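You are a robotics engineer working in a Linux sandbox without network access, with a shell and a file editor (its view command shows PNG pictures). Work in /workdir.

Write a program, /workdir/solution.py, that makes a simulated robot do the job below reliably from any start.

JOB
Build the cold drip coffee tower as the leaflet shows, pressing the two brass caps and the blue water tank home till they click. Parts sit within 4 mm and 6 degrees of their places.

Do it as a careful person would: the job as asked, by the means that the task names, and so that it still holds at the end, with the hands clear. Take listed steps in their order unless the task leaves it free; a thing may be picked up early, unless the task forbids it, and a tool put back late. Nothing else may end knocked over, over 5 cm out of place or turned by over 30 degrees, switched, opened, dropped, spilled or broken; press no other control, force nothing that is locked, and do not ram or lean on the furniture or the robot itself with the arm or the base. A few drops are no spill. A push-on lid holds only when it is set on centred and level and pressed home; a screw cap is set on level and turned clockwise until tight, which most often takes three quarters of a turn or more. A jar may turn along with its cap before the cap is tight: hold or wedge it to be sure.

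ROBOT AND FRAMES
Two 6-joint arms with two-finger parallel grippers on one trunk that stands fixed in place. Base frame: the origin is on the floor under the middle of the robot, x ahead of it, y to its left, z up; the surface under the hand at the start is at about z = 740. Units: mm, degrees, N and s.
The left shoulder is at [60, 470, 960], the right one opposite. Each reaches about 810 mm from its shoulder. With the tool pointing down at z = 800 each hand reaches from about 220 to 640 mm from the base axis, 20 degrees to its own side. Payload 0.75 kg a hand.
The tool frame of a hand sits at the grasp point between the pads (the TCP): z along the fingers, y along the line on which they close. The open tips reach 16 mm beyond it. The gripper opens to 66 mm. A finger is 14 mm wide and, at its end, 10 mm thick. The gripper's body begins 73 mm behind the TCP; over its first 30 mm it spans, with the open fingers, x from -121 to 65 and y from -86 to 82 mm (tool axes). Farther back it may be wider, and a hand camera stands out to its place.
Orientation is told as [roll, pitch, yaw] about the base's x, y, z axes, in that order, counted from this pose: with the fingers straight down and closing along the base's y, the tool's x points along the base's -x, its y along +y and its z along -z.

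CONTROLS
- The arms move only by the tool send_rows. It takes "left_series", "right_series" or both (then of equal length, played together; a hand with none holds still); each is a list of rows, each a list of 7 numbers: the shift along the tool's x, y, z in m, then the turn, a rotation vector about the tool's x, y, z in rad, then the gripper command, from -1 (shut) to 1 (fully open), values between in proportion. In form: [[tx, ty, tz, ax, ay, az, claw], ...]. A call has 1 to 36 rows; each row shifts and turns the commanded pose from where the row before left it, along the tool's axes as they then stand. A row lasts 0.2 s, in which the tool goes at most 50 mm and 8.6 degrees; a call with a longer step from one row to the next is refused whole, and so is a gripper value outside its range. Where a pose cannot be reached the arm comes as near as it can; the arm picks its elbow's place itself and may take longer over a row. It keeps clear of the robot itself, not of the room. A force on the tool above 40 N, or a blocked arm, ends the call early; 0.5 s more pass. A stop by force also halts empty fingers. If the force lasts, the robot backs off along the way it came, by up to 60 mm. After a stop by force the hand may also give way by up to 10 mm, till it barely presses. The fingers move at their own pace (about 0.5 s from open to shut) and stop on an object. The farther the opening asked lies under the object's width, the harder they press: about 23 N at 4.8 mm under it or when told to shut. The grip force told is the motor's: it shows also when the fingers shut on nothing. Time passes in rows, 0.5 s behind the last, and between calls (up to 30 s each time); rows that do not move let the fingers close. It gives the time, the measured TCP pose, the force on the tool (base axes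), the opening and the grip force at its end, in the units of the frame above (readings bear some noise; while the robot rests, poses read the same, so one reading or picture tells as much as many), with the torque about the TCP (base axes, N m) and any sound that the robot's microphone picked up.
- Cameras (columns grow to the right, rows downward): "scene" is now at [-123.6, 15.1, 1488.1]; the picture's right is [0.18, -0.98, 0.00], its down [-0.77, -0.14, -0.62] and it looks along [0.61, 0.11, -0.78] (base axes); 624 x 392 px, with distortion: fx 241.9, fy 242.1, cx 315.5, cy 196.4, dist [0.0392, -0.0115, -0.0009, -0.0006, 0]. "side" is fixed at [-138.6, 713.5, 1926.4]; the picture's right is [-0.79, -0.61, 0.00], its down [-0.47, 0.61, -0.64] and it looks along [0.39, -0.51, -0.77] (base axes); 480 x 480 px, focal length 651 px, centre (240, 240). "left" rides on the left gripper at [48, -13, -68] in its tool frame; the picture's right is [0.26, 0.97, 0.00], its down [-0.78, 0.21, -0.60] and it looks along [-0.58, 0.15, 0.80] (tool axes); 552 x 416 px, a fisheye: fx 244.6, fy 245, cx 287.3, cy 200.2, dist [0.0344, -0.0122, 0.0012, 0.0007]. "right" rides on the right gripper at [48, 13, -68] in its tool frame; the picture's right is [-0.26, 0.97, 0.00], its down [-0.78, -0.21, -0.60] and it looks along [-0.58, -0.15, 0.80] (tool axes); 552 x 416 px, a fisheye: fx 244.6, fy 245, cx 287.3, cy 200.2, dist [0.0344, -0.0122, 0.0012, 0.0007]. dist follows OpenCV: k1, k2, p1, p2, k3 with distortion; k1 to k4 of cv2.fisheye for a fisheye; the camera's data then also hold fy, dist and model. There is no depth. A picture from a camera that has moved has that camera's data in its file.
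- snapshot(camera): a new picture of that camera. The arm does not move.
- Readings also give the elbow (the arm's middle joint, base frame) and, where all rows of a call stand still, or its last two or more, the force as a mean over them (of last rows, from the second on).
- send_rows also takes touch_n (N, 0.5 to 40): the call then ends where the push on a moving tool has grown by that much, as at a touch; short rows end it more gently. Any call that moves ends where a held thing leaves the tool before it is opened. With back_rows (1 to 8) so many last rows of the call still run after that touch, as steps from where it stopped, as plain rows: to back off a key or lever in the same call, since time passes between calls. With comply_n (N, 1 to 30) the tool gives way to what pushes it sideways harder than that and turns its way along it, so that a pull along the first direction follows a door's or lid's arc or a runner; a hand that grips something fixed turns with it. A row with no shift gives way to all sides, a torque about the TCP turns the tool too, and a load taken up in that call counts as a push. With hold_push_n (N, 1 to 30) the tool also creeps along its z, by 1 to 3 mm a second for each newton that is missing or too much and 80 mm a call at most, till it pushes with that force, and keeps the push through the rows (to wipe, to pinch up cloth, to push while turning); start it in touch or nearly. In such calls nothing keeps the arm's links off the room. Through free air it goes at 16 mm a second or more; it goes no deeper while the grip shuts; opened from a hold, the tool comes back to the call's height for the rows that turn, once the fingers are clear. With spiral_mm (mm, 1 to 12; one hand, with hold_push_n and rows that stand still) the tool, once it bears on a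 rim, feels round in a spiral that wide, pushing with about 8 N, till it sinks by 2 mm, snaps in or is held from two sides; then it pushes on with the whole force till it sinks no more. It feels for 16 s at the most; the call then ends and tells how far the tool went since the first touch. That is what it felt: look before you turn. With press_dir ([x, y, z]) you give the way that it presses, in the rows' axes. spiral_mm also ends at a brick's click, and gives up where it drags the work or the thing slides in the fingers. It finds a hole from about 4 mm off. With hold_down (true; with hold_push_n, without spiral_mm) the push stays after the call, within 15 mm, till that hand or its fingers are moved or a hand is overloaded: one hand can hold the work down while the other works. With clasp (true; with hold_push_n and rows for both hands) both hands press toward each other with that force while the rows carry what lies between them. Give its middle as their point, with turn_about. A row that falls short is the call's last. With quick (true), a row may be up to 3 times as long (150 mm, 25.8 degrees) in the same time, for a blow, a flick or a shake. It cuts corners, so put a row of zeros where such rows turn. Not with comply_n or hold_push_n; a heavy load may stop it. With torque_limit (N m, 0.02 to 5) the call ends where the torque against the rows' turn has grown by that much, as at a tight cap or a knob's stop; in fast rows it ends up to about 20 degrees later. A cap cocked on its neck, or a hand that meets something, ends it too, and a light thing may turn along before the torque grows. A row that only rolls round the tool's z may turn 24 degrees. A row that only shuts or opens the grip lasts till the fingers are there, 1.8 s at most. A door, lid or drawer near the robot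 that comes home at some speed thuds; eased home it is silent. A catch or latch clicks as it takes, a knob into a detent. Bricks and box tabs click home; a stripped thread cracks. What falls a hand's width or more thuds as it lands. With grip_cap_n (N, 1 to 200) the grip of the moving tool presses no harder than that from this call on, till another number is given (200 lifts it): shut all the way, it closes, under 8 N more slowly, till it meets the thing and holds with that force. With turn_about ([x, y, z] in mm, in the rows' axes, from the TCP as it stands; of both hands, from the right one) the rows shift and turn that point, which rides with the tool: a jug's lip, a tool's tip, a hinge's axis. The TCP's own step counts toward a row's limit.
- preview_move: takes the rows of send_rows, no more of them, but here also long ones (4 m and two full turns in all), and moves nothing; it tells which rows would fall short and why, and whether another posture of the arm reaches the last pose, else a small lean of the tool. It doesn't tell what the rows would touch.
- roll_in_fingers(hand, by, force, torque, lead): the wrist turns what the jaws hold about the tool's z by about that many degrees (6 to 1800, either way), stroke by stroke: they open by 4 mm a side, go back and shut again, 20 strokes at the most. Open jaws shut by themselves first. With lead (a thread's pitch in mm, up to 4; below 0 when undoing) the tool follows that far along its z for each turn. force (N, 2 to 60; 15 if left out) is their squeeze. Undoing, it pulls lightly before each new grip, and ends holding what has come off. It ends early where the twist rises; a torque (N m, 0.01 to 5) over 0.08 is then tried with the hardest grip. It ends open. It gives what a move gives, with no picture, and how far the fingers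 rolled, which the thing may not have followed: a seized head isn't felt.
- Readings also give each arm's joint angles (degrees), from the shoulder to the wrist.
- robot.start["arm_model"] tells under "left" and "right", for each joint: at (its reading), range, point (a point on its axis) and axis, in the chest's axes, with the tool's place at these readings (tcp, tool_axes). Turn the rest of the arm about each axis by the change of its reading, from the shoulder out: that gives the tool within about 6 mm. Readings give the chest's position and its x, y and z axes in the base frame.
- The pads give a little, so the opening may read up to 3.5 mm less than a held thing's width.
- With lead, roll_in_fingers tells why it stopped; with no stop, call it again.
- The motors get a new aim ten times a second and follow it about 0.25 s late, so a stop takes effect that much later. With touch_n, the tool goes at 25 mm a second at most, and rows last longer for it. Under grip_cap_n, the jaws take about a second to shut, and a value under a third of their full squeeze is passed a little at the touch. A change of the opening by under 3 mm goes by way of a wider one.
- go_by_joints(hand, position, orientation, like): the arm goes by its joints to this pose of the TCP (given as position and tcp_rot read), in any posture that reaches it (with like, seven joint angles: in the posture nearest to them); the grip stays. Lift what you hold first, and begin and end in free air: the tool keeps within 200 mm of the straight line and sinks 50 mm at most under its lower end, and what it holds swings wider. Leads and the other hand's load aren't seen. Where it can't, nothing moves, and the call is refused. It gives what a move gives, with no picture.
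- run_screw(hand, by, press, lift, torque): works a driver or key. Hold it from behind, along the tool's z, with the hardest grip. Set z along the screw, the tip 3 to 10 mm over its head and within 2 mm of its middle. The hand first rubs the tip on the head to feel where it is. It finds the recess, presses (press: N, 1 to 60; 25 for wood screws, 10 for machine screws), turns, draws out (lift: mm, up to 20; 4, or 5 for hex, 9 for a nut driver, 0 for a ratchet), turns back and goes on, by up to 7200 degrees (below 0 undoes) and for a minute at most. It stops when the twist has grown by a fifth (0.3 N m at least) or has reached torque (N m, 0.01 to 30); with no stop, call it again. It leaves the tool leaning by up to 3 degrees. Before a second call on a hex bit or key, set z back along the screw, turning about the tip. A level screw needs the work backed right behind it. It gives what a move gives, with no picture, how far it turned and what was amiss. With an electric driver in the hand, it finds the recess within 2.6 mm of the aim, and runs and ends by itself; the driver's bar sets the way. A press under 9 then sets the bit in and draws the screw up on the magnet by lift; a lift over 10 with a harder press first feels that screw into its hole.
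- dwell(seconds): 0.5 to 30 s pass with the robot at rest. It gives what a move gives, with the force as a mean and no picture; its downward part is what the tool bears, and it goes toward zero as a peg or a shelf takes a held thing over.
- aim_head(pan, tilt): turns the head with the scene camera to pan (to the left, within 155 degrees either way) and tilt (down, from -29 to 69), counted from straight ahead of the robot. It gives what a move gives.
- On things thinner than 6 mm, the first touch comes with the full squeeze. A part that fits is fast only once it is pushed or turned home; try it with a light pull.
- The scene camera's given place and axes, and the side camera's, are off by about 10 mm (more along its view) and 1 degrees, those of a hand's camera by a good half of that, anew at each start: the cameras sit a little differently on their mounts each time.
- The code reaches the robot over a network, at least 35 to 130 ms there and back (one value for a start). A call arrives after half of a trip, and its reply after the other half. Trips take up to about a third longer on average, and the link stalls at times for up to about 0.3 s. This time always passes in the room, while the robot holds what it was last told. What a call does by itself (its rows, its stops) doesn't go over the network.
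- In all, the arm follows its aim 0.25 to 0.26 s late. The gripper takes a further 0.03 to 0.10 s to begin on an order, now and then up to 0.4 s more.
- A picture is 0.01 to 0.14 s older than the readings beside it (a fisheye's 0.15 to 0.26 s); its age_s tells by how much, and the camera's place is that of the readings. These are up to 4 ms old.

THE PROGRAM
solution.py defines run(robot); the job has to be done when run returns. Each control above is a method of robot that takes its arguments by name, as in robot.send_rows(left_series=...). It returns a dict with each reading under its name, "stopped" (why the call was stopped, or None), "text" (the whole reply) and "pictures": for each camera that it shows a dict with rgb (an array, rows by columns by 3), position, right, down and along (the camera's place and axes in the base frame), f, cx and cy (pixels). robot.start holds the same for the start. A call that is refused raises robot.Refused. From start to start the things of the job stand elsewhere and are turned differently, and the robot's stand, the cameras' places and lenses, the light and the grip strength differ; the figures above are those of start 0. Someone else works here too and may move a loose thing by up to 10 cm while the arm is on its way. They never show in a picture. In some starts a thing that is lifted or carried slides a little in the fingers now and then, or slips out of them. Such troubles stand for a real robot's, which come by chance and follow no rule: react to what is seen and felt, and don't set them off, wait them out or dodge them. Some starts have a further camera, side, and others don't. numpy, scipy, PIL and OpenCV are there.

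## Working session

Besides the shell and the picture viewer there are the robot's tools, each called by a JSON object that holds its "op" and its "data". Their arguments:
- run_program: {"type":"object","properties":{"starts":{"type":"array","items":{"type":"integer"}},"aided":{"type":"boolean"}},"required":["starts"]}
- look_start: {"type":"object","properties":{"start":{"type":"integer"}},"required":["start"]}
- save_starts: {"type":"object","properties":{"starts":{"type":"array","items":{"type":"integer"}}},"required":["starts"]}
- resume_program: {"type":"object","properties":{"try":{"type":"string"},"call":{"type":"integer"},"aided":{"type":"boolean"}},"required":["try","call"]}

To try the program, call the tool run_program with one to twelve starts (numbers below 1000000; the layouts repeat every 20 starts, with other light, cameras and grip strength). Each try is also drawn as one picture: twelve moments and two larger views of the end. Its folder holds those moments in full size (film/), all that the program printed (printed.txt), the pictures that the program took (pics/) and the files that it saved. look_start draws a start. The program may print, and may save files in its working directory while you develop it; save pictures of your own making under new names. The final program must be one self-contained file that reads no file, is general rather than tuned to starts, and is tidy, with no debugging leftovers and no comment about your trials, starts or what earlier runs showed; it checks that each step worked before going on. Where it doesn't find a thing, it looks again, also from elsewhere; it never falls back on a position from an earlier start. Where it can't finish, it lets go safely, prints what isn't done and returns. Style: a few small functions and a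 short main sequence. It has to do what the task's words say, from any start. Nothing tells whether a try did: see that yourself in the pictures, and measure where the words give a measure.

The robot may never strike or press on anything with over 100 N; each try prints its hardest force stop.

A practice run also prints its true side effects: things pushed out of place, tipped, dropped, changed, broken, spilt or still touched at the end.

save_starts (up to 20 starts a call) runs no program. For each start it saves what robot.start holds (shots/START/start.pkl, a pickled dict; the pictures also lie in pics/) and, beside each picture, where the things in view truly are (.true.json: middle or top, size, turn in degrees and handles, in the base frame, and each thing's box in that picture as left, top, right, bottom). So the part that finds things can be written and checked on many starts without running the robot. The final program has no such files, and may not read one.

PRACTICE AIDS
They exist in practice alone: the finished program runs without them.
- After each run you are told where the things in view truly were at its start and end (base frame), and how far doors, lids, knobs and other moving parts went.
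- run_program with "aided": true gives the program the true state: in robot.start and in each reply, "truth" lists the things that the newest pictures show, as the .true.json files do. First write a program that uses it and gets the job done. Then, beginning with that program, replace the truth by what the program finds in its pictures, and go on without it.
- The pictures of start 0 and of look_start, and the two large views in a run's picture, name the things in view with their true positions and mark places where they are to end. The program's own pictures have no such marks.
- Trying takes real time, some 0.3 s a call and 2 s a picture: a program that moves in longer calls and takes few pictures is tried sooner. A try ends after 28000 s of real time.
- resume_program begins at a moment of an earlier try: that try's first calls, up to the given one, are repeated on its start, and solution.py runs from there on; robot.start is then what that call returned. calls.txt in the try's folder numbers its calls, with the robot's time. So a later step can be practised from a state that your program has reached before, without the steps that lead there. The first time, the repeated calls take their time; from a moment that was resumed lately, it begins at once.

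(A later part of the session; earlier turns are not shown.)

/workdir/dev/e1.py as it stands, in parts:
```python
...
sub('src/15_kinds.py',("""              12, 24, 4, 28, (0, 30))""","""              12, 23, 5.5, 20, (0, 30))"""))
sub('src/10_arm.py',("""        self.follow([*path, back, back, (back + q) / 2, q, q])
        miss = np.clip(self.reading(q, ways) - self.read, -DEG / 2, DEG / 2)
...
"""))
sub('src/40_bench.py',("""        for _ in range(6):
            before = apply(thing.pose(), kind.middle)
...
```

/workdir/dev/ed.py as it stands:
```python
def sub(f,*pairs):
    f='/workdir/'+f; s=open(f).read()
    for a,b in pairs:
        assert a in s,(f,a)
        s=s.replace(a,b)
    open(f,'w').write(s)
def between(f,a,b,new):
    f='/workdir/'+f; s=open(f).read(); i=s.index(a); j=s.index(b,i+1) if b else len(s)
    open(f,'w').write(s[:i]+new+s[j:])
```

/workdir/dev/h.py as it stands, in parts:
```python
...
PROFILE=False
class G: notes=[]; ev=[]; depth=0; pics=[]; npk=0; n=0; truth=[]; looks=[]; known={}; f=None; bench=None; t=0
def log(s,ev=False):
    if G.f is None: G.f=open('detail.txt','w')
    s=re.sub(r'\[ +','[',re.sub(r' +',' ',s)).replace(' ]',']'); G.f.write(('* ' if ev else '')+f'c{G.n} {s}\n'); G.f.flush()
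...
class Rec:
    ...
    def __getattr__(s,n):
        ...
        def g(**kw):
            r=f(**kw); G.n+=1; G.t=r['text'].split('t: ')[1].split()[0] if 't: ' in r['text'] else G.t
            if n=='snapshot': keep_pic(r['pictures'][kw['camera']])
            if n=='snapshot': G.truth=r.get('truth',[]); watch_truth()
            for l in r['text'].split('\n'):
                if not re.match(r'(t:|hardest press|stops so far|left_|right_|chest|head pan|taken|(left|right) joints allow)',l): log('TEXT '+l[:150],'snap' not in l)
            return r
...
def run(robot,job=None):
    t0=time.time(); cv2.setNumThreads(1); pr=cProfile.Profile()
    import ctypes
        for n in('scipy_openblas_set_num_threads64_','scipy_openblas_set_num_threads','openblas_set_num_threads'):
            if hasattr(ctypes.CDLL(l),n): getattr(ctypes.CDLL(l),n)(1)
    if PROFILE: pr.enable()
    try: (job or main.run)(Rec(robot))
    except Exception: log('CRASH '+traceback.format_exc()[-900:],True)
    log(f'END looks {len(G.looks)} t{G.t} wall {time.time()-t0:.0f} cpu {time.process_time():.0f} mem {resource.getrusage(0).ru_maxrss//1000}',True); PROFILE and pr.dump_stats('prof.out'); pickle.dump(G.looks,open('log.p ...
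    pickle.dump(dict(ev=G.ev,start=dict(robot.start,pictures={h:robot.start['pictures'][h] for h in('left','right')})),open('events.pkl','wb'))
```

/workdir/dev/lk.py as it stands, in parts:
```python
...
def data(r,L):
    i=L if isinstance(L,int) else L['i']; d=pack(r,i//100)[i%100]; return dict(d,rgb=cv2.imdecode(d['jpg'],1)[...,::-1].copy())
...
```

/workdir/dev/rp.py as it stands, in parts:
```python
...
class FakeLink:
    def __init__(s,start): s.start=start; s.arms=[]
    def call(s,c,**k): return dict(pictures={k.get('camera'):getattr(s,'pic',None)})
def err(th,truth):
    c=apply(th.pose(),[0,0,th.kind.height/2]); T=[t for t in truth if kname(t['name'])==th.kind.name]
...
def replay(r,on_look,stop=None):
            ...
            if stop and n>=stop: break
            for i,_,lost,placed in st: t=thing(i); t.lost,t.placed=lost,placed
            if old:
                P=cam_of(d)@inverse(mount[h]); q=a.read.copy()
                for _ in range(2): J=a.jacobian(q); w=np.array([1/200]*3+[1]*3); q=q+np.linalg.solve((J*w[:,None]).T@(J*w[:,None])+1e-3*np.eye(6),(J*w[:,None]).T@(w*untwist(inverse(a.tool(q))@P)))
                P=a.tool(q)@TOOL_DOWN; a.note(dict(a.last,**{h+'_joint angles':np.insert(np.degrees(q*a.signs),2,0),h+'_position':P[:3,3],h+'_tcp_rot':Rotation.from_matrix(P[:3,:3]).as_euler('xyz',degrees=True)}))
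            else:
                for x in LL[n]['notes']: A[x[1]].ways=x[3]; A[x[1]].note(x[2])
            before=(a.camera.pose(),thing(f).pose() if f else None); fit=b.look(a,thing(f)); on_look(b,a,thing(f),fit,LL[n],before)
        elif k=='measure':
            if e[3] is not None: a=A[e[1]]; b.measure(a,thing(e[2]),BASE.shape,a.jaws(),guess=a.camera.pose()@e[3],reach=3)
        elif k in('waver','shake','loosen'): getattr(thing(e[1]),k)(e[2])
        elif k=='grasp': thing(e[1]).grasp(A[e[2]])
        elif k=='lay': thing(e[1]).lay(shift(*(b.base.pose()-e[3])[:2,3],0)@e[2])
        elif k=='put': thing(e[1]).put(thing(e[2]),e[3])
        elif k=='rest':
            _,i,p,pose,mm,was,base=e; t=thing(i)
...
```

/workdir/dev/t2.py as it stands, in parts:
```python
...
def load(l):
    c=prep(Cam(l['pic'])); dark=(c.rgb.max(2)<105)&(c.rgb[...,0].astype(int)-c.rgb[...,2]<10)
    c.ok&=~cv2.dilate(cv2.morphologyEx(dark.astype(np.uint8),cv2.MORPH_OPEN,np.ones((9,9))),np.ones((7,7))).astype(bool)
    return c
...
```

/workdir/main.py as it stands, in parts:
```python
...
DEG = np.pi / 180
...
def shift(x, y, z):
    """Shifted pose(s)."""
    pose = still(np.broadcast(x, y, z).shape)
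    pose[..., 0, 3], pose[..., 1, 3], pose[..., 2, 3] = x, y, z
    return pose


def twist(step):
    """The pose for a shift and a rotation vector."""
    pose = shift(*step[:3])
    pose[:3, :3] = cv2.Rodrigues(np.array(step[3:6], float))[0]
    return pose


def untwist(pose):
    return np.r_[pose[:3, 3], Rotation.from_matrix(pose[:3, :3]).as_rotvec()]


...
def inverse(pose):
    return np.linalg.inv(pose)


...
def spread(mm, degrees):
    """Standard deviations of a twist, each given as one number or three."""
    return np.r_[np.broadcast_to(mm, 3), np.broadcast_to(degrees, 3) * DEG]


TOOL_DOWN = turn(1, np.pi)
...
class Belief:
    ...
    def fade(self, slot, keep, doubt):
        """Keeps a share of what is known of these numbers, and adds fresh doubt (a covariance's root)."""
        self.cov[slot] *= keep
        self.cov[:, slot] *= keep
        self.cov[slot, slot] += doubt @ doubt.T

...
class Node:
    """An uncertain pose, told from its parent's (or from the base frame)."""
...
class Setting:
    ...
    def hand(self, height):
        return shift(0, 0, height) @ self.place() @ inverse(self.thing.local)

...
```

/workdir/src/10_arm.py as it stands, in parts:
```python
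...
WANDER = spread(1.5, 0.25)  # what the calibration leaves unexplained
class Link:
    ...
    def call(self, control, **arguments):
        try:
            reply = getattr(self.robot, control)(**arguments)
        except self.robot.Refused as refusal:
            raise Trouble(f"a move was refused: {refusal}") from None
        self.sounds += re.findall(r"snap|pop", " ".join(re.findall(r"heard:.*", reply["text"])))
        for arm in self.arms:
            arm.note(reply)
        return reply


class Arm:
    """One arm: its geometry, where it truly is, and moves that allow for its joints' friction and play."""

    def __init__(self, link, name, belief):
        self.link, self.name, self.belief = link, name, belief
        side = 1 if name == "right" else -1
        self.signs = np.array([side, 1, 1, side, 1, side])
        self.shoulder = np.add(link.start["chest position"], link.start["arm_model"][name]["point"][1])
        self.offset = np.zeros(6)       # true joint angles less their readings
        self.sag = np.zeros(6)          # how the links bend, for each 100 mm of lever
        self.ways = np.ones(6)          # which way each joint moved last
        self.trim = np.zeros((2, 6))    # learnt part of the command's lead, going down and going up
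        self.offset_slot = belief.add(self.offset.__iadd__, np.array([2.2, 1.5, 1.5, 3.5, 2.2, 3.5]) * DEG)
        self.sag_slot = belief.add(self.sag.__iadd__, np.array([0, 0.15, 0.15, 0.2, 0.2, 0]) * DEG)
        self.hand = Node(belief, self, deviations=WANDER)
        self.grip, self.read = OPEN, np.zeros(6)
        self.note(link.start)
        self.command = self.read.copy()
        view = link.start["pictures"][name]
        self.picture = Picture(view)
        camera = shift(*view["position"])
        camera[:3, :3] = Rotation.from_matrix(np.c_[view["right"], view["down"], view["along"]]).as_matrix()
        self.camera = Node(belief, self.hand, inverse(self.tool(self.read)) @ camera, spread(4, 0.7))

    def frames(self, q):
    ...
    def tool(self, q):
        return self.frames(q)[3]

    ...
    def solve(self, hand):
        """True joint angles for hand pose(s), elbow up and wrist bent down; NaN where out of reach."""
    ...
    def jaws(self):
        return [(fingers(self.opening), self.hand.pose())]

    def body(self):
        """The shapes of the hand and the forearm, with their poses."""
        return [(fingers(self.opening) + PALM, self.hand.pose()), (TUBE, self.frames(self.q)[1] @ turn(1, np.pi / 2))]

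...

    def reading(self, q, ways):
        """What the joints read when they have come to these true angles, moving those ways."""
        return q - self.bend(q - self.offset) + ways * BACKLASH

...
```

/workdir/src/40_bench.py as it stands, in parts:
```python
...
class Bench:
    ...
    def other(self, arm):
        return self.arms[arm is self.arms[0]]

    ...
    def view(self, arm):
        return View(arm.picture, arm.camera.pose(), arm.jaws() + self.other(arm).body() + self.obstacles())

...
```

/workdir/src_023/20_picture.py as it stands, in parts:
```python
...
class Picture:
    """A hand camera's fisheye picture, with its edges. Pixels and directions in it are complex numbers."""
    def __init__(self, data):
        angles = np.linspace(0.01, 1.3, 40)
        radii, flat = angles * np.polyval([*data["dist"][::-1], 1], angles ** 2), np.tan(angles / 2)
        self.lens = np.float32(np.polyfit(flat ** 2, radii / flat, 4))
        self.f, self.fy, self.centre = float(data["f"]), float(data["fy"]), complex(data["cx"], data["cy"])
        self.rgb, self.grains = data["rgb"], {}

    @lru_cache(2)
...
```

{"op": "run_program", "data": {"starts": [242,243,247,248,249,250,253,255], "aided": true}}

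```text
start 242: the program ran to its end; ended at 9 s after 5 calls; force stops 0; side effects: none; picture: runs/024_start242/film.png
truly, at the start (base frame, mm): coffee tower base middle [536.0, -26.0, 759.0], turned 87.0 degrees; dark tower post middle [664.0, 318.0, 811.0], turned -90.0 degrees; pale tower post middle [663.0, 202.0, 802.0], turned -90.0 degrees; dark tower post middle [663.0, 260.0, 811.0], turned -90.0 degrees; pale tower post middle [662.0, 144.0, 802.0], turned -90.0 degrees; dark tower shelf middle [480.0, -346.0, 758.0], turned -87.0 degrees; pale tower shelf middle [570.0, -341.0, 758.0], turned -87.0 degrees; small glass beaker middle [429.0, 243.0, 775.0], turned -88.0 degrees; amber coffee funnel middle [509.0, 401.0, 770.0], turned 64.0 degrees; steel filter disc middle [413.0, 78.0, 754.0], turned 26.0 degrees; white drip dish middle [407.0, -49.0, 748.0], turned -135.0 degrees; brass drip nozzle middle [304.0, -147.0, 757.0], turned -41.0 degrees; wooden tank lid middle [325.0, 264.0, 753.0], turned -134.0 degrees; brass post cap middle [421.0, -189.0, 750.0], turned -24.0 degrees; brass post cap middle [325.0, -378.0, 750.0], turned 104.0 degrees; blue water tank middle [287.0, -66.0, 776.0], turned -26.0 degrees
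truly, at the end (base frame, mm): coffee tower base middle [536.0, -26.0, 759.0], turned 87.0 degrees; dark tower post middle [664.0, 318.0, 811.0], turned -90.0 degrees; pale tower post middle [663.0, 202.0, 802.0], turned -90.0 degrees; dark tower post middle [663.0, 260.0, 811.0], turned -90.0 degrees; pale tower post middle [662.0, 144.0, 802.0], turned -90.0 degrees; dark tower shelf middle [480.0, -346.0, 758.0], turned -87.0 degrees; pale tower shelf middle [570.0, -341.0, 758.0], turned -87.0 degrees; small glass beaker middle [429.0, 243.0, 775.0], turned -88.0 degrees; amber coffee funnel middle [509.0, 401.0, 770.0], turned 64.0 degrees; steel filter disc middle [413.0, 78.0, 754.0], turned 26.0 degrees; white drip dish middle [407.0, -49.0, 748.0], turned -135.0 degrees; brass drip nozzle middle [304.0, -147.0, 757.0], turned -41.0 degrees; wooden tank lid middle [325.0, 264.0, 753.0], turned -134.0 degrees; brass post cap middle [421.0, -189.0, 750.0], turned -24.0 degrees; brass post cap middle [325.0, -378.0, 750.0], turned 104.0 degrees; blue water tank middle [287.0, -66.0, 776.0], turned -26.0 degrees

start 243: the program ran to its end; ended at 9 s after 5 calls; force stops 0; side effects: none; picture: runs/024_start243/film.png
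truly, at the start (base frame, mm): coffee tower base middle [431.0, -85.0, 759.0], turned 108.0 degrees; dark tower post middle [579.0, 371.0, 811.0], turned -119.0 degrees; pale tower post middle [523.0, 269.0, 802.0], turned -119.0 degrees; dark tower post middle [551.0, 320.0, 811.0], turned -119.0 degrees; pale tower post middle [496.0, 218.0, 802.0], turned -119.0 degrees; dark tower shelf middle [469.0, -317.0, 758.0], turned -96.0 degrees; pale tower shelf middle [558.0, -326.0, 758.0], turned -96.0 degrees; small glass beaker middle [482.0, 103.0, 775.0], turned 5.0 degrees; amber coffee funnel middle [340.0, 415.0, 770.0], turned -98.0 degrees; steel filter disc middle [312.0, 279.0, 754.0], turned -18.0 degrees; white drip dish middle [386.0, 276.0, 748.0], turned 95.0 degrees; brass drip nozzle middle [291.0, 4.0, 757.0], turned 1.0 degrees; wooden tank lid middle [333.0, 170.0, 753.0], turned 106.0 degrees; brass post cap middle [588.0, -44.0, 750.0], turned 158.0 degrees; brass post cap middle [595.0, -92.0, 750.0], turned 96.0 degrees; blue water tank middle [365.0, -487.0, 776.0], turned -175.0 degrees
truly, at the end (base frame, mm): coffee tower base middle [431.0, -85.0, 759.0], turned 108.0 degrees; dark tower post middle [579.0, 371.0, 811.0], turned -119.0 degrees; pale tower post middle [523.0, 269.0, 802.0], turned -119.0 degrees; dark tower post middle [551.0, 320.0, 811.0], turned -119.0 degrees; pale tower post middle [496.0, 218.0, 802.0], turned -119.0 degrees; dark tower shelf middle [469.0, -317.0, 758.0], turned -96.0 degrees; pale tower shelf middle [558.0, -326.0, 758.0], turned -96.0 degrees; small glass beaker middle [482.0, 103.0, 775.0], turned 5.0 degrees; amber coffee funnel middle [340.0, 415.0, 770.0], turned -98.0 degrees;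 steel filter disc middle [312.0, 279.0, 754.0], turned -18.0 degrees; white drip dish middle [386.0, 276.0, 748.0], turned 95.0 degrees; brass drip nozzle middle [291.0, 4.0, 757.0], turned 1.0 degrees; wooden tank lid middle [333.0, 170.0, 753.0], turned 106.0 degrees; brass post cap middle [588.0, -44.0, 750.0], turned 158.0 degrees; brass post cap middle [595.0, -92.0, 750.0], turned 96.0 degrees; blue water tank middle [365.0, -487.0, 776.0], turned -175.0 degrees

start 247: the program ran to its end; ended at 9 s after 5 calls; force stops 0; side effects: none; picture: runs/024_start247/film.png
truly, at the start (base frame, mm): coffee tower base middle [457.0, -102.0, 759.0], turned -162.0 degrees; dark tower post middle [485.0, 223.0, 811.0], turned -125.0 degrees; pale tower post middle [419.0, 128.0, 802.0], turned -125.0 degrees; dark tower post middle [452.0, 175.0, 811.0], turned -125.0 degrees; pale tower post middle [386.0, 80.0, 802.0], turned -125.0 degrees; dark tower shelf middle [496.0, -371.0, 758.0], turned -92.0 degrees; pale tower shelf middle [586.0, -374.0, 758.0], turned -92.0 degrees; small glass beaker middle [598.0, 172.0, 775.0], turned -78.0 degrees; amber coffee funnel middle [296.0, -33.0, 770.0], turned 93.0 degrees; steel filter disc middle [578.0, 358.0, 754.0], turned 108.0 degrees; white drip dish middle [638.0, 61.0, 748.0], turned -53.0 degrees; brass drip nozzle middle [302.0, -421.0, 757.0], turned -179.0 degrees; wooden tank lid middle [410.0, 324.0, 753.0], turned 91.0 degrees; brass post cap middle [427.0, 11.0, 750.0], turned 162.0 degrees; brass post cap middle [558.0, 55.0, 750.0], turned 35.0 degrees; blue water tank middle [391.0, -484.0, 776.0], turned 73.0 degrees
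truly, at the end (base frame, mm): coffee tower base middle [457.0, -102.0, 759.0], turned -162.0 degrees; dark tower post middle [485.0, 223.0, 811.0], turned -125.0 degrees; pale tower post middle [419.0, 128.0, 802.0], turned -125.0 degrees; dark tower post middle [452.0, 175.0, 811.0], turned -125.0 degrees; pale tower post middle [386.0, 80.0, 802.0], turned -125.0 degrees; dark tower shelf middle [496.0, -371.0, 758.0], turned -92.0 degrees; pale tower shelf middle [586.0, -374.0, 758.0], turned -92.0 degrees; small glass beaker middle [598.0, 172.0, 775.0], turned -78.0 degrees; amber coffee funnel middle [296.0, -33.0, 770.0], turned 93.0 degrees; steel filter disc middle [578.0, 358.0, 754.0], turned 108.0 degrees; white drip dish middle [638.0, 61.0, 748.0], turned -53.0 degrees; brass drip nozzle middle [302.0, -421.0, 757.0], turned -179.0 degrees; wooden tank lid middle [410.0, 324.0, 753.0], turned 91.0 degrees; brass post cap middle [427.0, 11.0, 750.0], turned 162.0 degrees; brass post cap middle [558.0, 55.0, 750.0], turned 35.0 degrees; blue water tank middle [391.0, -484.0, 776.0], turned 73.0 degrees

start 248: the program ran to its end; ended at 12 s after 5 calls; force stops 0; side effects: none; picture: runs/024_start248/film.png
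truly, at the start (base frame, mm): coffee tower base middle [420.0, -103.0, 759.0], turned 82.0 degrees; dark tower post middle [616.0, 314.0, 811.0], turned -74.0 degrees; pale tower post middle [648.0, 202.0, 802.0], turned -74.0 degrees; dark tower post middle [632.0, 258.0, 811.0], turned -74.0 degrees; pale tower post middle [663.0, 147.0, 802.0], turned -74.0 degrees; dark tower shelf middle [485.0, -367.0, 758.0], turned -95.0 degrees; pale tower shelf middle [575.0, -376.0, 758.0], turned -95.0 degrees; small glass beaker middle [365.0, 147.0, 775.0], turned 152.0 degrees; amber coffee funnel middle [397.0, 331.0, 770.0], turned 145.0 degrees; steel filter disc middle [377.0, 55.0, 754.0], turned 123.0 degrees; white drip dish middle [465.0, 206.0, 748.0], turned -13.0 degrees; brass drip nozzle middle [309.0, -119.0, 757.0], turned 59.0 degrees; wooden tank lid middle [561.0, 46.0, 753.0], turned 178.0 degrees; brass post cap middle [341.0, -488.0, 750.0], turned -37.0 degrees; brass post cap middle [564.0, -28.0, 750.0], turned 150.0 degrees; blue water tank middle [291.0, -296.0, 776.0], turned -40.0 degrees
truly, at the end (base frame, mm): coffee tower base middle [420.0, -103.0, 759.0], turned 82.0 degrees; dark tower post middle [616.0, 314.0, 811.0], turned -74.0 degrees; pale tower post middle [648.0, 202.0, 802.0], turned -74.0 degrees; dark tower post middle [632.0, 258.0, 811.0], turned -74.0 degrees; pale tower post middle [663.0, 147.0, 802.0], turned -74.0 degrees; dark tower shelf middle [485.0, -367.0, 758.0], turned -95.0 degrees; pale tower shelf middle [575.0, -376.0, 758.0], turned -95.0 degrees; small glass beaker middle [365.0, 147.0, 775.0], turned 152.0 degrees; amber coffee funnel middle [397.0, 331.0, 770.0], turned 145.0 degrees;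 steel filter disc middle [377.0, 55.0, 754.0], turned 123.0 degrees; white drip dish middle [465.0, 206.0, 748.0], turned -13.0 degrees; brass drip nozzle middle [309.0, -119.0, 757.0], turned 59.0 degrees; wooden tank lid middle [561.0, 46.0, 753.0], turned 178.0 degrees; brass post cap middle [341.0, -488.0, 750.0], turned -37.0 degrees; brass post cap middle [564.0, -28.0, 750.0], turned 150.0 degrees; blue water tank middle [291.0, -296.0, 776.0], turned -40.0 degrees

start 249: the program ran to its end; ended at 8 s after 5 calls; force stops 0; side effects: none; picture: runs/024_start249/film.png
truly, at the start (base frame, mm): coffee tower base middle [473.0, -77.0, 759.0], turned -179.0 degrees; dark tower post middle [384.0, 205.0, 811.0], turned -89.0 degrees; pale tower post middle [387.0, 89.0, 802.0], turned -89.0 degrees; dark tower post middle [386.0, 147.0, 811.0], turned -89.0 degrees; pale tower post middle [389.0, 31.0, 802.0], turned -89.0 degrees; dark tower shelf middle [457.0, -480.0, 758.0], turned -97.0 degrees; pale tower shelf middle [546.0, -490.0, 758.0], turned -97.0 degrees; small glass beaker middle [283.0, 196.0, 775.0], turned 116.0 degrees; amber coffee funnel middle [306.0, 54.0, 770.0], turned -128.0 degrees; steel filter disc middle [437.0, 328.0, 754.0], turned -37.0 degrees; white drip dish middle [616.0, 188.0, 748.0], turned -97.0 degrees; brass drip nozzle middle [533.0, -222.0, 757.0], turned 171.0 degrees; wooden tank lid middle [264.0, -69.0, 753.0], turned 73.0 degrees; brass post cap middle [295.0, -181.0, 750.0], turned 147.0 degrees; brass post cap middle [402.0, -335.0, 750.0], turned 92.0 degrees; blue water tank middle [428.0, -264.0, 776.0], turned -16.0 degrees
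truly, at the end (base frame, mm): coffee tower base middle [473.0, -77.0, 759.0], turned -179.0 degrees; dark tower post middle [384.0, 205.0, 811.0], turned -89.0 degrees; pale tower post middle [387.0, 89.0, 802.0], turned -89.0 degrees; dark tower post middle [386.0, 147.0, 811.0], turned -89.0 degrees; pale tower post middle [389.0, 31.0, 802.0], turned -89.0 degrees; dark tower shelf middle [457.0, -480.0, 758.0], turned -97.0 degrees; pale tower shelf middle [546.0, -490.0, 758.0], turned -97.0 degrees; small glass beaker middle [283.0, 196.0, 775.0], turned 116.0 degrees; amber coffee funnel middle [306.0, 54.0, 770.0], turned -128.0 degrees; steel filter disc middle [437.0, 328.0, 754.0], turned -37.0 degrees; white drip dish middle [616.0, 188.0, 748.0], turned -97.0 degrees; brass drip nozzle middle [533.0, -222.0, 757.0], turned 171.0 degrees; wooden tank lid middle [264.0, -69.0, 753.0], turned 73.0 degrees; brass post cap middle [295.0, -181.0, 750.0], turned 147.0 degrees; brass post cap middle [402.0, -335.0, 750.0], turned 92.0 degrees; blue water tank middle [428.0, -264.0, 776.0], turned -16.0 degrees

start 250: the program ran to its end; ended at 15 s after 6 calls; force stops 0; side effects: none; picture: runs/024_start250/film.png
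truly, at the start (base frame, mm): coffee tower base middle [384.0, -84.0, 759.0], turned 34.0 degrees; dark tower post middle [570.0, 326.0, 811.0], turned -90.0 degrees; pale tower post middle [570.0, 210.0, 802.0], turned -90.0 degrees; dark tower post middle [570.0, 268.0, 811.0], turned -90.0 degrees; pale tower post middle [570.0, 152.0, 802.0], turned -90.0 degrees; dark tower shelf middle [503.0, -358.0, 758.0], turned -89.0 degrees; pale tower shelf middle [593.0, -357.0, 758.0], turned -89.0 degrees; small glass beaker middle [379.0, 316.0, 775.0], turned 123.0 degrees; amber coffee funnel middle [365.0, 129.0, 770.0], turned -30.0 degrees; steel filter disc middle [451.0, 99.0, 754.0], turned -20.0 degrees; white drip dish middle [547.0, 81.0, 748.0], turned 88.0 degrees; brass drip nozzle middle [485.0, -225.0, 757.0], turned 165.0 degrees; wooden tank lid middle [676.0, 200.0, 753.0], turned 129.0 degrees; brass post cap middle [564.0, -11.0, 750.0], turned -91.0 degrees; brass post cap middle [350.0, -224.0, 750.0], turned 23.0 degrees; blue water tank middle [329.0, -361.0, 776.0], turned 105.0 degrees
truly, at the end (base frame, mm): coffee tower base middle [384.0, -84.0, 759.0], turned 34.0 degrees; dark tower post middle [570.0, 326.0, 811.0], turned -90.0 degrees; pale tower post middle [570.0, 210.0, 802.0], turned -90.0 degrees; dark tower post middle [570.0, 268.0, 811.0], turned -90.0 degrees; pale tower post middle [570.0, 152.0, 802.0], turned -90.0 degrees; dark tower shelf middle [503.0, -358.0, 758.0], turned -89.0 degrees; pale tower shelf middle [593.0, -357.0, 758.0], turned -89.0 degrees; small glass beaker middle [379.0, 316.0, 775.0], turned 123.0 degrees; amber coffee funnel middle [365.0, 129.0, 770.0], turned -30.0 degrees; steel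 filter disc middle [451.0, 99.0, 754.0], turned -20.0 degrees; white drip dish middle [547.0, 81.0, 748.0], turned 88.0 degrees; brass drip nozzle middle [485.0, -225.0, 757.0], turned 165.0 degrees; wooden tank lid middle [676.0, 200.0, 753.0], turned 129.0 degrees; brass post cap middle [564.0, -11.0, 750.0], turned -91.0 degrees; brass post cap middle [350.0, -224.0, 750.0], turned 23.0 degrees; blue water tank middle [329.0, -361.0, 776.0], turned 105.0 degrees

start 253: the program ran to its end; ended at 13 s after 6 calls; force stops 0; side effects: none; picture: runs/024_start253/film.png
truly, at the start (base frame, mm): coffee tower base middle [426.0, -82.0, 759.0], turned -10.0 degrees; dark tower post middle [557.0, 268.0, 811.0], turned -98.0 degrees; pale tower post middle [542.0, 153.0, 802.0], turned -98.0 degrees; dark tower post middle [549.0, 211.0, 811.0], turned -98.0 degrees; pale tower post middle [534.0, 96.0, 802.0], turned -98.0 degrees; dark tower shelf middle [504.0, -398.0, 758.0], turned -97.0 degrees; pale tower shelf middle [593.0, -409.0, 758.0], turned -97.0 degrees; small glass beaker middle [374.0, 60.0, 775.0], turned -136.0 degrees; amber coffee funnel middle [444.0, 178.0, 770.0], turned -9.0 degrees; steel filter disc middle [431.0, 284.0, 754.0], turned -17.0 degrees; white drip dish middle [662.0, 179.0, 748.0], turned 12.0 degrees; brass drip nozzle middle [464.0, -249.0, 757.0], turned 175.0 degrees; wooden tank lid middle [604.0, 380.0, 753.0], turned -121.0 degrees; brass post cap middle [342.0, -194.0, 750.0], turned 31.0 degrees; brass post cap middle [421.0, -186.0, 750.0], turned 63.0 degrees; blue water tank middle [297.0, -445.0, 776.0], turned 16.0 degrees
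truly, at the end (base frame, mm): coffee tower base middle [426.0, -82.0, 759.0], turned -10.0 degrees; dark tower post middle [557.0, 268.0, 811.0], turned -98.0 degrees; pale tower post middle [542.0, 153.0, 802.0], turned -98.0 degrees; dark tower post middle [549.0, 211.0, 811.0], turned -98.0 degrees; pale tower post middle [534.0, 96.0, 802.0], turned -98.0 degrees; dark tower shelf middle [504.0, -398.0, 758.0], turned -97.0 degrees; pale tower shelf middle [593.0, -409.0, 758.0], turned -97.0 degrees; small glass beaker middle [374.0, 60.0, 775.0], turned -136.0 degrees; amber coffee funnel middle [444.0, 178.0, 770.0], turned -9.0 degrees; steel filter disc middle [431.0, 284.0, 754.0], turned -17.0 degrees; white drip dish middle [662.0, 179.0, 748.0], turned 12.0 degrees; brass drip nozzle middle [464.0, -249.0, 757.0], turned 175.0 degrees; wooden tank lid middle [604.0, 380.0, 753.0], turned -121.0 degrees; brass post cap middle [342.0, -194.0, 750.0], turned 31.0 degrees; brass post cap middle [421.0, -186.0, 750.0], turned 63.0 degrees; blue water tank middle [297.0, -445.0, 776.0], turned 16.0 degrees

start 255: the program ran to its end; ended at 9 s after 5 calls; force stops 0; side effects: none; picture: runs/024_start255/film.png
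truly, at the start (base frame, mm): coffee tower base middle [476.0, -115.0, 759.0], turned -89.0 degrees; dark tower post middle [509.0, 332.0, 811.0], turned -73.0 degrees; pale tower post middle [542.0, 221.0, 802.0], turned -73.0 degrees; dark tower post middle [525.0, 277.0, 811.0], turned -73.0 degrees; pale tower post middle [558.0, 166.0, 802.0], turned -73.0 degrees; dark tower shelf middle [489.0, -374.0, 758.0], turned -91.0 degrees; pale tower shelf middle [579.0, -376.0, 758.0], turned -91.0 degrees; small glass beaker middle [357.0, 126.0, 775.0], turned 83.0 degrees; amber coffee funnel middle [544.0, 40.0, 770.0], turned 17.0 degrees; steel filter disc middle [398.0, 41.0, 754.0], turned -168.0 degrees; white drip dish middle [695.0, 205.0, 748.0], turned -155.0 degrees; brass drip nozzle middle [336.0, -147.0, 757.0], turned 15.0 degrees; wooden tank lid middle [454.0, 424.0, 753.0], turned 78.0 degrees; brass post cap middle [340.0, -207.0, 750.0], turned 48.0 degrees; brass post cap middle [289.0, -361.0, 750.0], turned -148.0 degrees; blue water tank middle [395.0, -476.0, 776.0], turned -13.0 degrees
truly, at the end (base frame, mm): coffee tower base middle [476.0, -115.0, 759.0], turned -89.0 degrees; dark tower post middle [509.0, 332.0, 811.0], turned -73.0 degrees; pale tower post middle [542.0, 221.0, 802.0], turned -73.0 degrees; dark tower post middle [525.0, 277.0, 811.0], turned -73.0 degrees; pale tower post middle [558.0, 166.0, 802.0], turned -73.0 degrees; dark tower shelf middle [489.0, -374.0, 758.0], turned -91.0 degrees; pale tower shelf middle [579.0, -376.0, 758.0], turned -91.0 degrees; small glass beaker middle [357.0, 126.0, 775.0], turned 83.0 degrees; amber coffee funnel middle [544.0, 40.0, 770.0], turned 17.0 degrees; steel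 filter disc middle [398.0, 41.0, 754.0], turned -168.0 degrees; white drip dish middle [695.0, 205.0, 748.0], turned -155.0 degrees; brass drip nozzle middle [336.0, -147.0, 757.0], turned 15.0 degrees; wooden tank lid middle [454.0, 424.0, 753.0], turned 78.0 degrees; brass post cap middle [340.0, -207.0, 750.0], turned 48.0 degrees; brass post cap middle [289.0, -361.0, 750.0], turned -148.0 degrees; blue water tank middle [395.0, -476.0, 776.0], turned -13.0 degrees
```

```bash
cd /workdir; cat runs/024_start242/detail.txt | tail -22
```

```text
* c5 CRASH .bench=b; G.notes=[]; before=arm.camera.pose(); p0=focus.pose() if focus else None; G.sup={}; fit=_look(b,arm,focus); d=untwist(inverse(before)@arm.camera.pose())
 ~~~~~^^^^^^^^^^^^^
 File "/workdir/main.py", line 1210, in look
 arm.picture, fits = Picture(self.link.call("snapshot", camera=arm.name)["pictures"][arm.name]), {}
 ~~~~~~~~~~~~~~^^^^^^^^^^^^^^^^^^^^^^^^^^^^^
 File "/workdir/main.py", line 292, in call
 arm.note(reply)
 ~~~~~~~~^^^^^^^
 File "/workdir/dev/h.py", line 94, in g
 try: return f(s,*a,**k)
 ~^^^^^^^^^^
 File "/workdir/main.py", line 383, in note
 q = np.radians(reply[name + "_joint angles"])[[0, 1, 3, 4, 5, 6]] * self.signs
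 ~~~~~^^^^^^^^^^^^^^^^^^^^^^^^
KeyError: 'left_joint angles'

* c5 END looks 0 t9.0 wall 5 cpu 1 mem 123
```

```bash
cd /workdir; cat dev/rec.py | head -30; ls runs/01[3-7]*/log.pkl; python3 - <<'E'
import pickle,glob
for f in ['runs/013_start13/log.pkl','runs/007_start1/log.pkl']:
    L=pickle.load(open(f,'rb')); print(f,type(L),len(L))
    seen=set()
    for x in (L if isinstance(L,list) else []):
        s=str({k:(list(v.keys()) if isinstance(v,dict) else type(v).__name__) for k,v in x.items()}) if isinstance(x,dict) else str([(list(v.keys()) if isinstance(v,dict) else v if isinstance(v,str) else type(v).__name__) for v in x])
        if s not in seen: seen.add(s); print(s[:900])
E
cat runs/023_start220/pics/$(ls runs/023_start220/pics | grep json | tail -1)
```

```text
import pickle,time
class Rec:
    """records every call"""
    def __init__(s,robot):
        s.robot=robot; s.start=robot.start; s.Refused=robot.Refused; s.log=[dict(call='start',kw={},r=robot.start,wall=time.time())]; s.last=robot.start; s.t0=time.time()
    def __getattr__(s,n):
        f=getattr(s.robot,n)
        def g(**kw):
            r=f(**kw); s.log.append(dict(call=n,kw=kw,r=r,wall=time.time())); s.last=r
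            if r.get('stopped'): print('  STOPPED',len(s.log)-1,n,r['stopped'][:150])
            return r
        return g
    def note(s,**k): s.log[-1].update(k)
    def save(s):
        print('calls',len(s.log)-1,'wall',round(time.time()-s.t0),'cpu',round(time.process_time())); pickle.dump(s.log,open('log.pkl','wb'))
runs/013_start13/log.pkl
runs/013_start9/log.pkl
runs/013_start13/log.pkl <class 'list'> 145
{'call': 'str', 'kw': [], 'r': ['stopped', 'text', 't', 'left_position', 'left_tcp_rot', 'left_force', 'left_moment', 'left_opening', 'left_grip_force', 'left_joint angles', 'left_elbow', 'right_position', 'right_tcp_rot', 'right_force', 'right_moment', 'right_opening', 'right_grip_force', 'right_joint angles', 'right_elbow', 'chest position', 'chest axes', 'head pan, tilt', 'truth', 'pictures', 'arm_model'], 'wall': 'float'}
{'call': 'str', 'kw': ['hand', 'position', 'like', 'orientation'], 'r': ['stopped', 'text', 't', 'left_position', 'left_tcp_rot', 'left_force', 'left_moment', 'left_opening', 'left_grip_force', 'left_joint angles', 'left_elbow', 'right_position', 'right_tcp_rot', 'right_force', 'right_moment', 'right_opening', 'right_grip_force', 'right_joint angles', 'right_elbow', 'chest position', 'chest axes', 'head pan, tilt', 'truth', 'pictures'], 'wall': 'float'}
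{'call': 'str', 'kw': ['left_series'], 'r': ['stopped', 'text', 't', 'left_position', 'left_tcp_rot', 'left_force', 'left_moment', 'left_opening', 'left_grip_force', 'left_joint angles', 'left_elbow', 'right_position', 'right_tcp_rot', 'right_force', 'right_moment', 'right_opening', 'right_grip_force', 'right_joint angles', 'right_elbow', "left joints allow a turn about the tool's z of", 'chest position', 'chest axes', 'head pan, tilt', 'truth', 'pictures'], 'wall': 'float', 'h': 'str', 'tag': 'str', 'aim': 'ndarray', 'read': 'ndarray', 'cmd': 'ndarray'}
{'call': 'str', 'kw': ['left_series'], 'r': ['stopped', 'text', 't', 'left_position', 'left_tcp_rot', 'left_force', 'left_moment', 'left_opening', 'left_grip_force', 'left_joint angles', 'left_elbow', 'right_position', 'right_tcp_rot', 'right_force', 'right_moment', 'right_opening', 'right_grip_force', 'right_joint angles', 'right_elbow', "left joints allow a turn about the tool's z of", 'chest position', 'chest axes', 'head pan, tilt', 'truth', 'pictures'], 'wall': 'float', 'h': 'str', 'tag': 'str', 'aim': 'ndarray', 'read': 'ndarray', 'cmd': 'ndarray', 'w': 'ndarray'}
{'call': 'str', 'kw': ['left_series'], 'r': ['stopped', 'text', 't', 'left_position', 'left_tcp_rot', 'left_force', 'left_moment', 'left_opening', 'left_grip_force', 'left_joint angles', 'left_elbow', 'right_position', 'right_tcp_rot', 'right_force', 'right_moment', 'right_opening', 'right_grip_force', 'right_joint angles', 'right_elbow', "left joints allow a turn about the tool's z of", 'chest position', 'chest axes', 'head pan, tilt', 'truth', 'pictures'], 'wall': 'float', 'h': 'str', 'tag': 'str', 'aim': 'ndarray', 'read': 'ndarray', 'cmd': 'ndarray', 'w': 'ndarray', 'mv': 'ndarray'}
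{'call': 'str', 'kw': ['left_series'], 'r': ['stopped', 'text', 't', 'left_position', 'left_tcp_rot', 'left_force', 'left_moment', 'left_opening', 'left_grip_force', 'left_joint angles', 'left_elbow', 'right_position', 'right_tcp_rot', 'right_force', 'right_moment', 'right_opening', 'right_grip_force', 'right_joint angles', 'right_elbow', "left joints allow a turn about the tool's z of", 'chest position', 'chest axes', 'head pan, tilt', 'truth', 'pictures'], 'wall': 'float'}
{'call': 'str', 'kw': ['right_series'], 'r': ['stopped', 'text', 't', 'left_position', 'left_tcp_rot', 'left_force', 'left_moment', 'left_opening', 'left_grip_force', 'left_joint angles', 'left_elbow', 'right_position', 'right_tcp_rot', 'right_force', 'right_moment', 'right_opening', 'right_grip_force', 'right_joint angles', 'right_elbow', "right joints allow a turn about the tool's z of", 'chest position', 'chest axes', 'head pan, tilt', 'truth', 'pictures'], 'wall': 'float', 'h': 'str', 'tag': 'str', 'aim': 'ndarray', 'read': 'ndarray', 'cmd': 'ndarray'}
{'call': 'str', 'kw': ['right_series'], 'r': ['stopped', 'text', 't', 'left_position', 'left_tcp_rot', 'left_force', 'left_moment', 'left_opening', 'left_grip_force', 'left_joint angles', 'left_elbow', 'right_position', 'right_tcp_rot', 'right_force', 'right_moment', 'right_opening', 'right_grip_force', 'right_joint angles', 'right_elbow', "right joints allow a turn about the tool's z of", 'chest position', 'chest axes', 'head pan, tilt', 'truth', 'pictures'], 'wall': 'float', 'h': 'str', 'tag': 'str', 'aim': 'ndarray', 'read': 'ndarray', 'cmd': 'ndarray', 'w': 'ndarray'}
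{'call': 'str', 'kw': ['right_series'], 'r': ['stopped', 'text', 't', 'left_position', 'left_tcp_rot', 'left_force', 'left_moment', 'left_opening', 'left_grip_force', 'left_joint angles', 'left_elbow', 'right_position', 'right_tcp_rot', 'right_force', 'right_moment', 'right_opening', 'right_grip_force', 'right_joint angles', 'right_elbow', "right joints allow a turn about the tool's z of", 'chest position', 'chest axes', 'head pan, tilt', 'truth', 'pictures'], 'wall': 'float', 'h': 'str', 'tag': 'str', 'aim': 'ndarray', 'read': 'ndarray', 'cmd': 'ndarray', 'w': 'ndarray', 'mv': 'ndarray'}
{'call': 'str', 'kw': ['right_series'], 'r': ['stopped', 'text', 't', 'left_position', 'left_tcp_rot', 'left_force', 'left_moment', 'left_opening', 'left_grip_force', 'left_joint angles', 'left_elbow', 'right_position', 'right_tcp_rot', 'right_force', 'right_moment', 'right_opening', 'right_grip_force', 'right_joint angles', 'right_elbow', "right joints allow a turn about the tool's z of", 'chest position', 'chest axes', 'head pan, tilt', 'truth', 'pictures'], 'wall': 'float'}
{"position": [257.7, 117.4, 893.1], "right": [-0.7211, 0.663, 0.2011], "down": [0.2401, -0.0331, 0.9701], "along": [0.6499, 0.7479, -0.1353], "f": 244.6, "cx": 287.3, "cy": 200.2, "fy": 245.0, "dist": [0.0344, -0.0122, 0.0012, 0.0007], "model": "fisheye", "age_s": 0.166}Traceback (most recent call last):
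  File "<stdin>", line 3, in <module>
FileNotFoundError: [Errno 2] No such file or directory: 'runs/007_start1/log.pkl'
```

```bash
cd /workdir/dev; export OPENBLAS_NUM_THREADS=1; cat > e2.py <<'E'
from ed import *
sub('src/10_arm.py',("""        for arm in self.arms:
            arm.note(reply)
        return reply
""","""        for arm in self.arms:
            arm.note(reply)
        return reply

    def picture(self, camera):
        return Picture(self.robot.snapshot(camera=camera)["pictures"][camera])
"""),
("""        view = link.start["pictures"][name]
        self.picture = Picture(view)
        camera = shift(*view["position"])
        camera[:3, :3] = Rotation.from_matrix(np.c_[view["right"], view["down"], view["along"]]).as_matrix()
        self.camera = Node(belief, self.hand, inverse(self.tool(self.read)) @ camera, spread(4, 0.7))
""","""        self.picture = Picture(link.start["pictures"][name])
        self.mount = inverse(self.tool(self.read)) @ self.picture.told
        self.camera = Node(belief, self.hand, self.mount, spread(4, 0.7))
"""))
between('src/10_arm.py','    def note','    def reading','''    def update(self, q, told):
        """Takes the joints to read what gives the told pose of the tool, close to q."""
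        weight = np.array([1 / 200] * 3 + [1] * 3)
        jacobian, miss = self.jacobian(q) * weight[:, None], untwist(inverse(self.tool(q)) @ told) * weight
        q = q + np.linalg.solve(jacobian.T @ jacobian + 0.03 * np.eye(6), jacobian.T @ miss)
        moved, self.read = norm(q - self.read) / DEG, q
        keep = np.exp(-(moved / 60) ** 2 - min(moved, 3) / 150)
        self.hand.local = twist(keep * untwist(self.hand.local))
        self.belief.fade(self.hand.slot, keep, np.diag(np.sqrt(1 - keep ** 2) * WANDER))

    def note(self, reply):
        """Takes in the readings of a reply."""
        name = self.name
        told = shift(*reply[name + "_position"])
        told[:3, :3] = Rotation.from_euler("xyz", reply[name + "_tcp_rot"], degrees=True).as_matrix()
        self.update(np.radians(reply[name + "_joint angles"])[[0, 1, 3, 4, 5, 6]] * self.signs, told @ TOOL_DOWN)
        self.opening, self.force = reply[name + "_opening"], np.array(reply[name + "_force"])

    def snapshot(self):
        """Takes a picture, which also tells how far the joints have crept since their last reading."""
        self.picture = self.link.picture(self.name)
        self.update(self.read, self.picture.told @ inverse(self.mount))

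''')
sub('src/20_picture.py',("""        self.rgb, self.grains = data["rgb"], {}
""","""        self.rgb, self.grains, self.told = data["rgb"], {}, shift(*data["position"])
        self.told[:3, :3] = Rotation.from_matrix(np.c_[data["right"], data["down"], data["along"]]).as_matrix()
"""))
sub('src/40_bench.py',("""        arm.picture, fits = Picture(self.link.call("snapshot", camera=arm.name)["pictures"][arm.name]), {}
        others = arm.jaws() + self.other(arm).body()
""","""        arm.snapshot()
        fits, others = {}, arm.jaws() + self.other(arm).body()
"""))
sub('dev/rp.py',("    def call(s,c,**k): return dict(pictures={k.get('camera'):getattr(s,'pic',None)})\n","    def call(s,c,**k): pass\n    def picture(s,h): return Picture(s.pic)\n"))
between('dev/rp.py',"            if old:","            before=(a.camera","")
sub('dev/h.py',("            r=f(**kw); G.n+=1;","            if G.n>=G.stop: raise SystemExit\n            r=f(**kw); G.n+=1;"),("class G: ","class G: stop=9999; "),("    except Exception: log('CRASH","    except SystemExit: pass\n    except Exception: log('CRASH"))
E
python3 e2.py && cd .. && python3 build.py && cd dev && time python3 rp.py 023_start22,023_start232; cd ..; cat > solution.py <<'E'
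import sys; sys.path[:0]=['/workdir/dev','/workdir']
from h import run,G
G.stop=100
E
```

```text
own n318 xy med 0.70 p90 2.01 | z mean 0.49 p90 1.74 max 4.6 | sup 0.740 bad 0.00 lean p90 0.87
watch n303 xy med 0.70 p90 1.60 | z mean 0.60 p90 1.72 max 3.4 | sup 0.648 bad 0.06 lean p90 0.87
check n120 xy med 0.85 p90 2.20 | z mean -0.09 p90 1.45 max 48.0 | sup 0.697 bad 0.05 lean p90 1.42
real	1m7.561s
user	1m56.200s
sys	0m3.846s
```

{"op": "run_program", "data": {"starts": [242], "aided": true}}

```text
start 242: the program ran to its end; ended at 170 s after 100 calls; force stops 0; side effects: tower long0 is still touched; picture: runs/025_start242/film.png
truly, at the start (base frame, mm): coffee tower base middle [536.0, -26.0, 759.0], turned 87.0 degrees; dark tower post middle [664.0, 318.0, 811.0], turned -90.0 degrees; pale tower post middle [663.0, 202.0, 802.0], turned -90.0 degrees; dark tower post middle [663.0, 260.0, 811.0], turned -90.0 degrees; pale tower post middle [662.0, 144.0, 802.0], turned -90.0 degrees; dark tower shelf middle [480.0, -346.0, 758.0], turned -87.0 degrees; pale tower shelf middle [570.0, -341.0, 758.0], turned -87.0 degrees; small glass beaker middle [429.0, 243.0, 775.0], turned -88.0 degrees; amber coffee funnel middle [509.0, 401.0, 770.0], turned 64.0 degrees; steel filter disc middle [413.0, 78.0, 754.0], turned 26.0 degrees; white drip dish middle [407.0, -49.0, 748.0], turned -135.0 degrees; brass drip nozzle middle [304.0, -147.0, 757.0], turned -41.0 degrees; wooden tank lid middle [325.0, 264.0, 753.0], turned -134.0 degrees; brass post cap middle [421.0, -189.0, 750.0], turned -24.0 degrees; brass post cap middle [325.0, -378.0, 750.0], turned 104.0 degrees; blue water tank middle [287.0, -66.0, 776.0], turned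 -26.0 degrees
truly, at the end (base frame, mm): coffee tower base middle [536.0, -26.0, 759.0], turned 87.0 degrees; dark tower post middle [536.0, 47.0, 859.0], turned -92.0 degrees; pale tower post middle [662.0, 201.0, 802.0], turned -90.0 degrees; dark tower post middle [662.0, 259.0, 811.0], turned -90.0 degrees; pale tower post middle [662.0, 143.0, 802.0], turned -90.0 degrees; dark tower shelf middle [480.0, -346.0, 758.0], turned -87.0 degrees; pale tower shelf middle [570.0, -341.0, 758.0], turned -87.0 degrees; small glass beaker middle [537.0, -26.0, 795.0], turned -17.0 degrees; amber coffee funnel middle [509.0, 401.0, 770.0], turned 64.0 degrees; steel filter disc middle [413.0, 78.0, 754.0], turned 26.0 degrees; white drip dish middle [407.0, -49.0, 748.0], turned -135.0 degrees; brass drip nozzle middle [304.0, -147.0, 757.0], turned -41.0 degrees; wooden tank lid middle [325.0, 264.0, 753.0], turned -134.0 degrees; brass post cap middle [421.0, -189.0, 750.0], turned -24.0 degrees; brass post cap middle [325.0, -378.0, 750.0], turned 104.0 degrees; blue water tank middle [287.0, -66.0, 776.0], turned -26.0 degrees
```

```bash
cd /workdir; tail -32 runs/025_start242/detail.txt | cut -c1-180; ls runs/025_start242
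```

```text
c43 L18 come_over l j3.3/0.2 beaker 0.59/592 d1.3/0.0 e[5.4 -5.1 0.] lean 0.0/0 foot 0 rel [25.4 -2.9 35.] [-0.2 0.1 0.1]
c45 L19 come_over l j2.4/0.1 beaker 0.57/593 d0.2/0.0 e[5.5 -5. 0.1] lean 0.0/0 foot 0 rel [25.5 0.3 36.1] [0. -0.3 -0.1]
c47 L20 come_over l j2.6/0.2 beaker 0.58/596 d0.4/0.0 e[5.4 -4.6 0.1] lean 0.0/0 foot 0 rel [24.9 -0.2 36.4] [-0.1 -0. -0.2]
c49 L21 come_over l j2.2/0.1 beaker 0.58/593 d0.3/0.0 e[5.2 -4.4 0.1] lean 0.0/0 foot 0 rel [25.4 0.2 36.3] [-0.2 -0.3 -0.]
c51 L22 come_over l j2.5/0.1 beaker 0.58/590 d0.5/0.0 e[5.3 -4.9 0.1] lean 0.0/0 foot 0 rel [25.6 -0.1 37.5] [-0. 0. 0.]
c54 L23 take l j2.6/0.1 beaker 0.46/897 d0.6/0.0 e[5.2 -4.4 0.4] lean 0.0/0 foot 0 rel [-2.1 1.5 0.7] [-0.4 0. 0.3]
c57 L24 take l j3.0/0.2 beaker 0.50/895 d3.1/0.2 e[4.3 -3.7 -0.9] lean 0.3/0 foot 48 rel [-3. 0. -1.6] [-0.3 0.2 0.3] op 54.8 F[-1. -1. -6.]
c61 L25 run l j2.4/0.2 beaker 0.54/892 d2.5/0.2 e[2. -2.8 1.] lean 0.3/1 foot 50 off [-2.3 0.1 32.1] mis 2.3 op 54.8 F[-1. 0. 2.]
c62 L26 run r j2.4/0.5 beaker 0.38/355 d1.0/0.2 e[2.3 -4.6 1.3] lean 0.4/1 foot 50 off [-2.2 0.6 32.3] mis 2.3
c64 L27 line_up l j1.7/0.1 beaker 0.58/896 d2.2/0.3 e[2.7 -4.3 1.3] lean 0.4/1 foot 30 off [-1.1 -0.9 12.3] mis 1.4 op 54.8 F[-1. 0. 2.]
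c65 L28 line_up r j0.9/0.2 beaker 0.35/353 d0.4/0.1 e[3.1 -4.5 1.4] lean 0.3/1 foot 30 off [-1. -0.5 12.4] mis 1.1
c67 L29 line_up l j1.6/0.1 beaker 0.55/895 d1.9/0.2 e[2.5 -3.6 1.8] lean 0.2/1 foot 29 off [-1.7 -0.4 10.8] mis 1.8 op 54.8 F[-0. -1. 2.]
c68 L30 line_up r j0.9/0.1 beaker 0.36/351 d0.2/0.0 e[2.7 -3.8 1.7] lean 0.2/1 foot 29 off [-1.7 -0.2 10.7] mis 1.7
c70 L31 line_up l j1.1/0.1 beaker 0.56/891 d1.2/0.2 e[3.7 -4.6 2.] lean 0.1/1 foot 30 off [-1. 0.1 12.] mis 1.0 op 54.8 F[1. -2. 3.]
c71 L32 line_up r j0.9/0.2 beaker 0.34/352 d0.1/0.0 e[3.7 -4.7 2.] lean 0.1/1 foot 30 off [-1. 0.1 12.] mis 1.0
c73 L33 line_up l j1.7/0.1 beaker 0.57/893 d2.0/0.2 e[3. -4.5 2.1] lean 0.2/1 foot 30 off [-1. -0.6 12.1] mis 1.1 op 54.8 F[2. -2. 3.]
c74 L34 line_up r j0.8/0.1 beaker 0.37/351 d0.1/0.1 e[3.1 -4.5 2.1] lean 0.1/1 foot 30 off [-0.9 -0.4 12.1] mis 1.0
c76 L35 enter l j1.9/0.1 beaker 0.54/817 d2.1/0.1 e[2.9 -4.4 1.5] lean 0.1/0 foot 20 off [-1. -0.5 1.5] mis 1.1 op 54.8 F[-8. 7. 5.]
c77 L36 enter r j0.8/0.1 beaker 0.36/307 d0.3/0.0 e[3.1 -4.6 1.4] lean 0.1/0 foot 20 off [-0.9 -0.2 1.4] mis 0.9
c79 L37 seat l j1.8/0.1 beaker 0.54/809 d2.0/0.1 e[2.5 -3.7 1.3] lean 0.3/0 foot 20 off [-0.8 0.2 1.3] mis 0.9 op 54.8 F[-2. 0. 5.]
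c80 L38 seat r j0.8/0.1 beaker 0.33/307 d0.1/0.0 e[2.5 -3.8 1.3] lean 0.3/0 foot 20 off [-0.8 0.2 1.3] mis 0.9
c84 L39 check l j1.4/0.3 beaker 0.75/553 d1.1/0.2 e[2.6 -4.6 -0.3] lean 0.8/0 foot 20 off [-0.3 0.7 -0.3] mis 0.7
c85 L40 check r j0.9/0.1 beaker 0.28/416 d0.1/0.0 e[2.5 -4.6 -0.3] lean 0.8/0 foot 20 off [-0.3 0.7 -0.3] mis 0.7
c85 == dark post t133.5 cpu19
c85 take dark post left cost 0.2 at [670.3 312.8 752.] lean 0 hand tilt 23/23
c89 L41 come_over l j3.2/0.2 dark post 0.89/299 d0.6/0.0 e[6.9 -5.1 0.5] lean 0.0/0 foot 12 rel [14.1 -1.4 42.7] [0.2 -0.1 -0.2] op 42.9 F[-9. 1. 1.]
c91 L42 come_over l j2.2/0.2 dark post 0.87/268 d0.7/0.0 e[6.5 -4.5 0.5] lean 0.0/0 foot 12 rel [18.8 -1. 46.6] [0.1 -0.2 -0.] op 42.9 F[-3. 0. 2.]
c93 L43 take l j2.6/0.2 dark post 0.79/377 d0.3/0.0 e[6.2 -4.4 0.6] lean 0.0/0 foot 12 rel [0.9 2.5 -0.2] [0.1 0.2 -0.2] op 42.9 F[3. -0. 3.]
c96 L44 take l j1.7/0.3 dark post 0.78/399 d3.2/0.5 e[5.4 -3.7 -1.9] lean 0.1/0 foot 63 rel [1.3 0.3 -3.5] [-0.1 -0.2 -0.1] op 19.7 F[0. 0. -6.]
c99 L45 run l j3.0/0.3 dark post 0.67/392 d4.3/0.2 e[3.4 -3.2 0.2] lean 0.7/1 foot 59 off [5.7 1.9 39.7] mis 6.0 op 19.9 F[-2. 2. 1.]
c100 L46 run r j2.0/0.5 dark post 0.90/72 d0.1/0.0 e[3.5 -3.3 0.2] lean 0.7/1 foot 59 off [5.6 1.8 39.7] mis 5.9
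* c100 END looks 47 t169.2 wall 123 cpu 20 mem 358
calls.txt
ck40_beaker.pkl
ck85_darkpost.pkl
detail.txt
events.pkl
film
film.png
log.pkl
pics
printed.txt
shots0.pkl
solution.py
```

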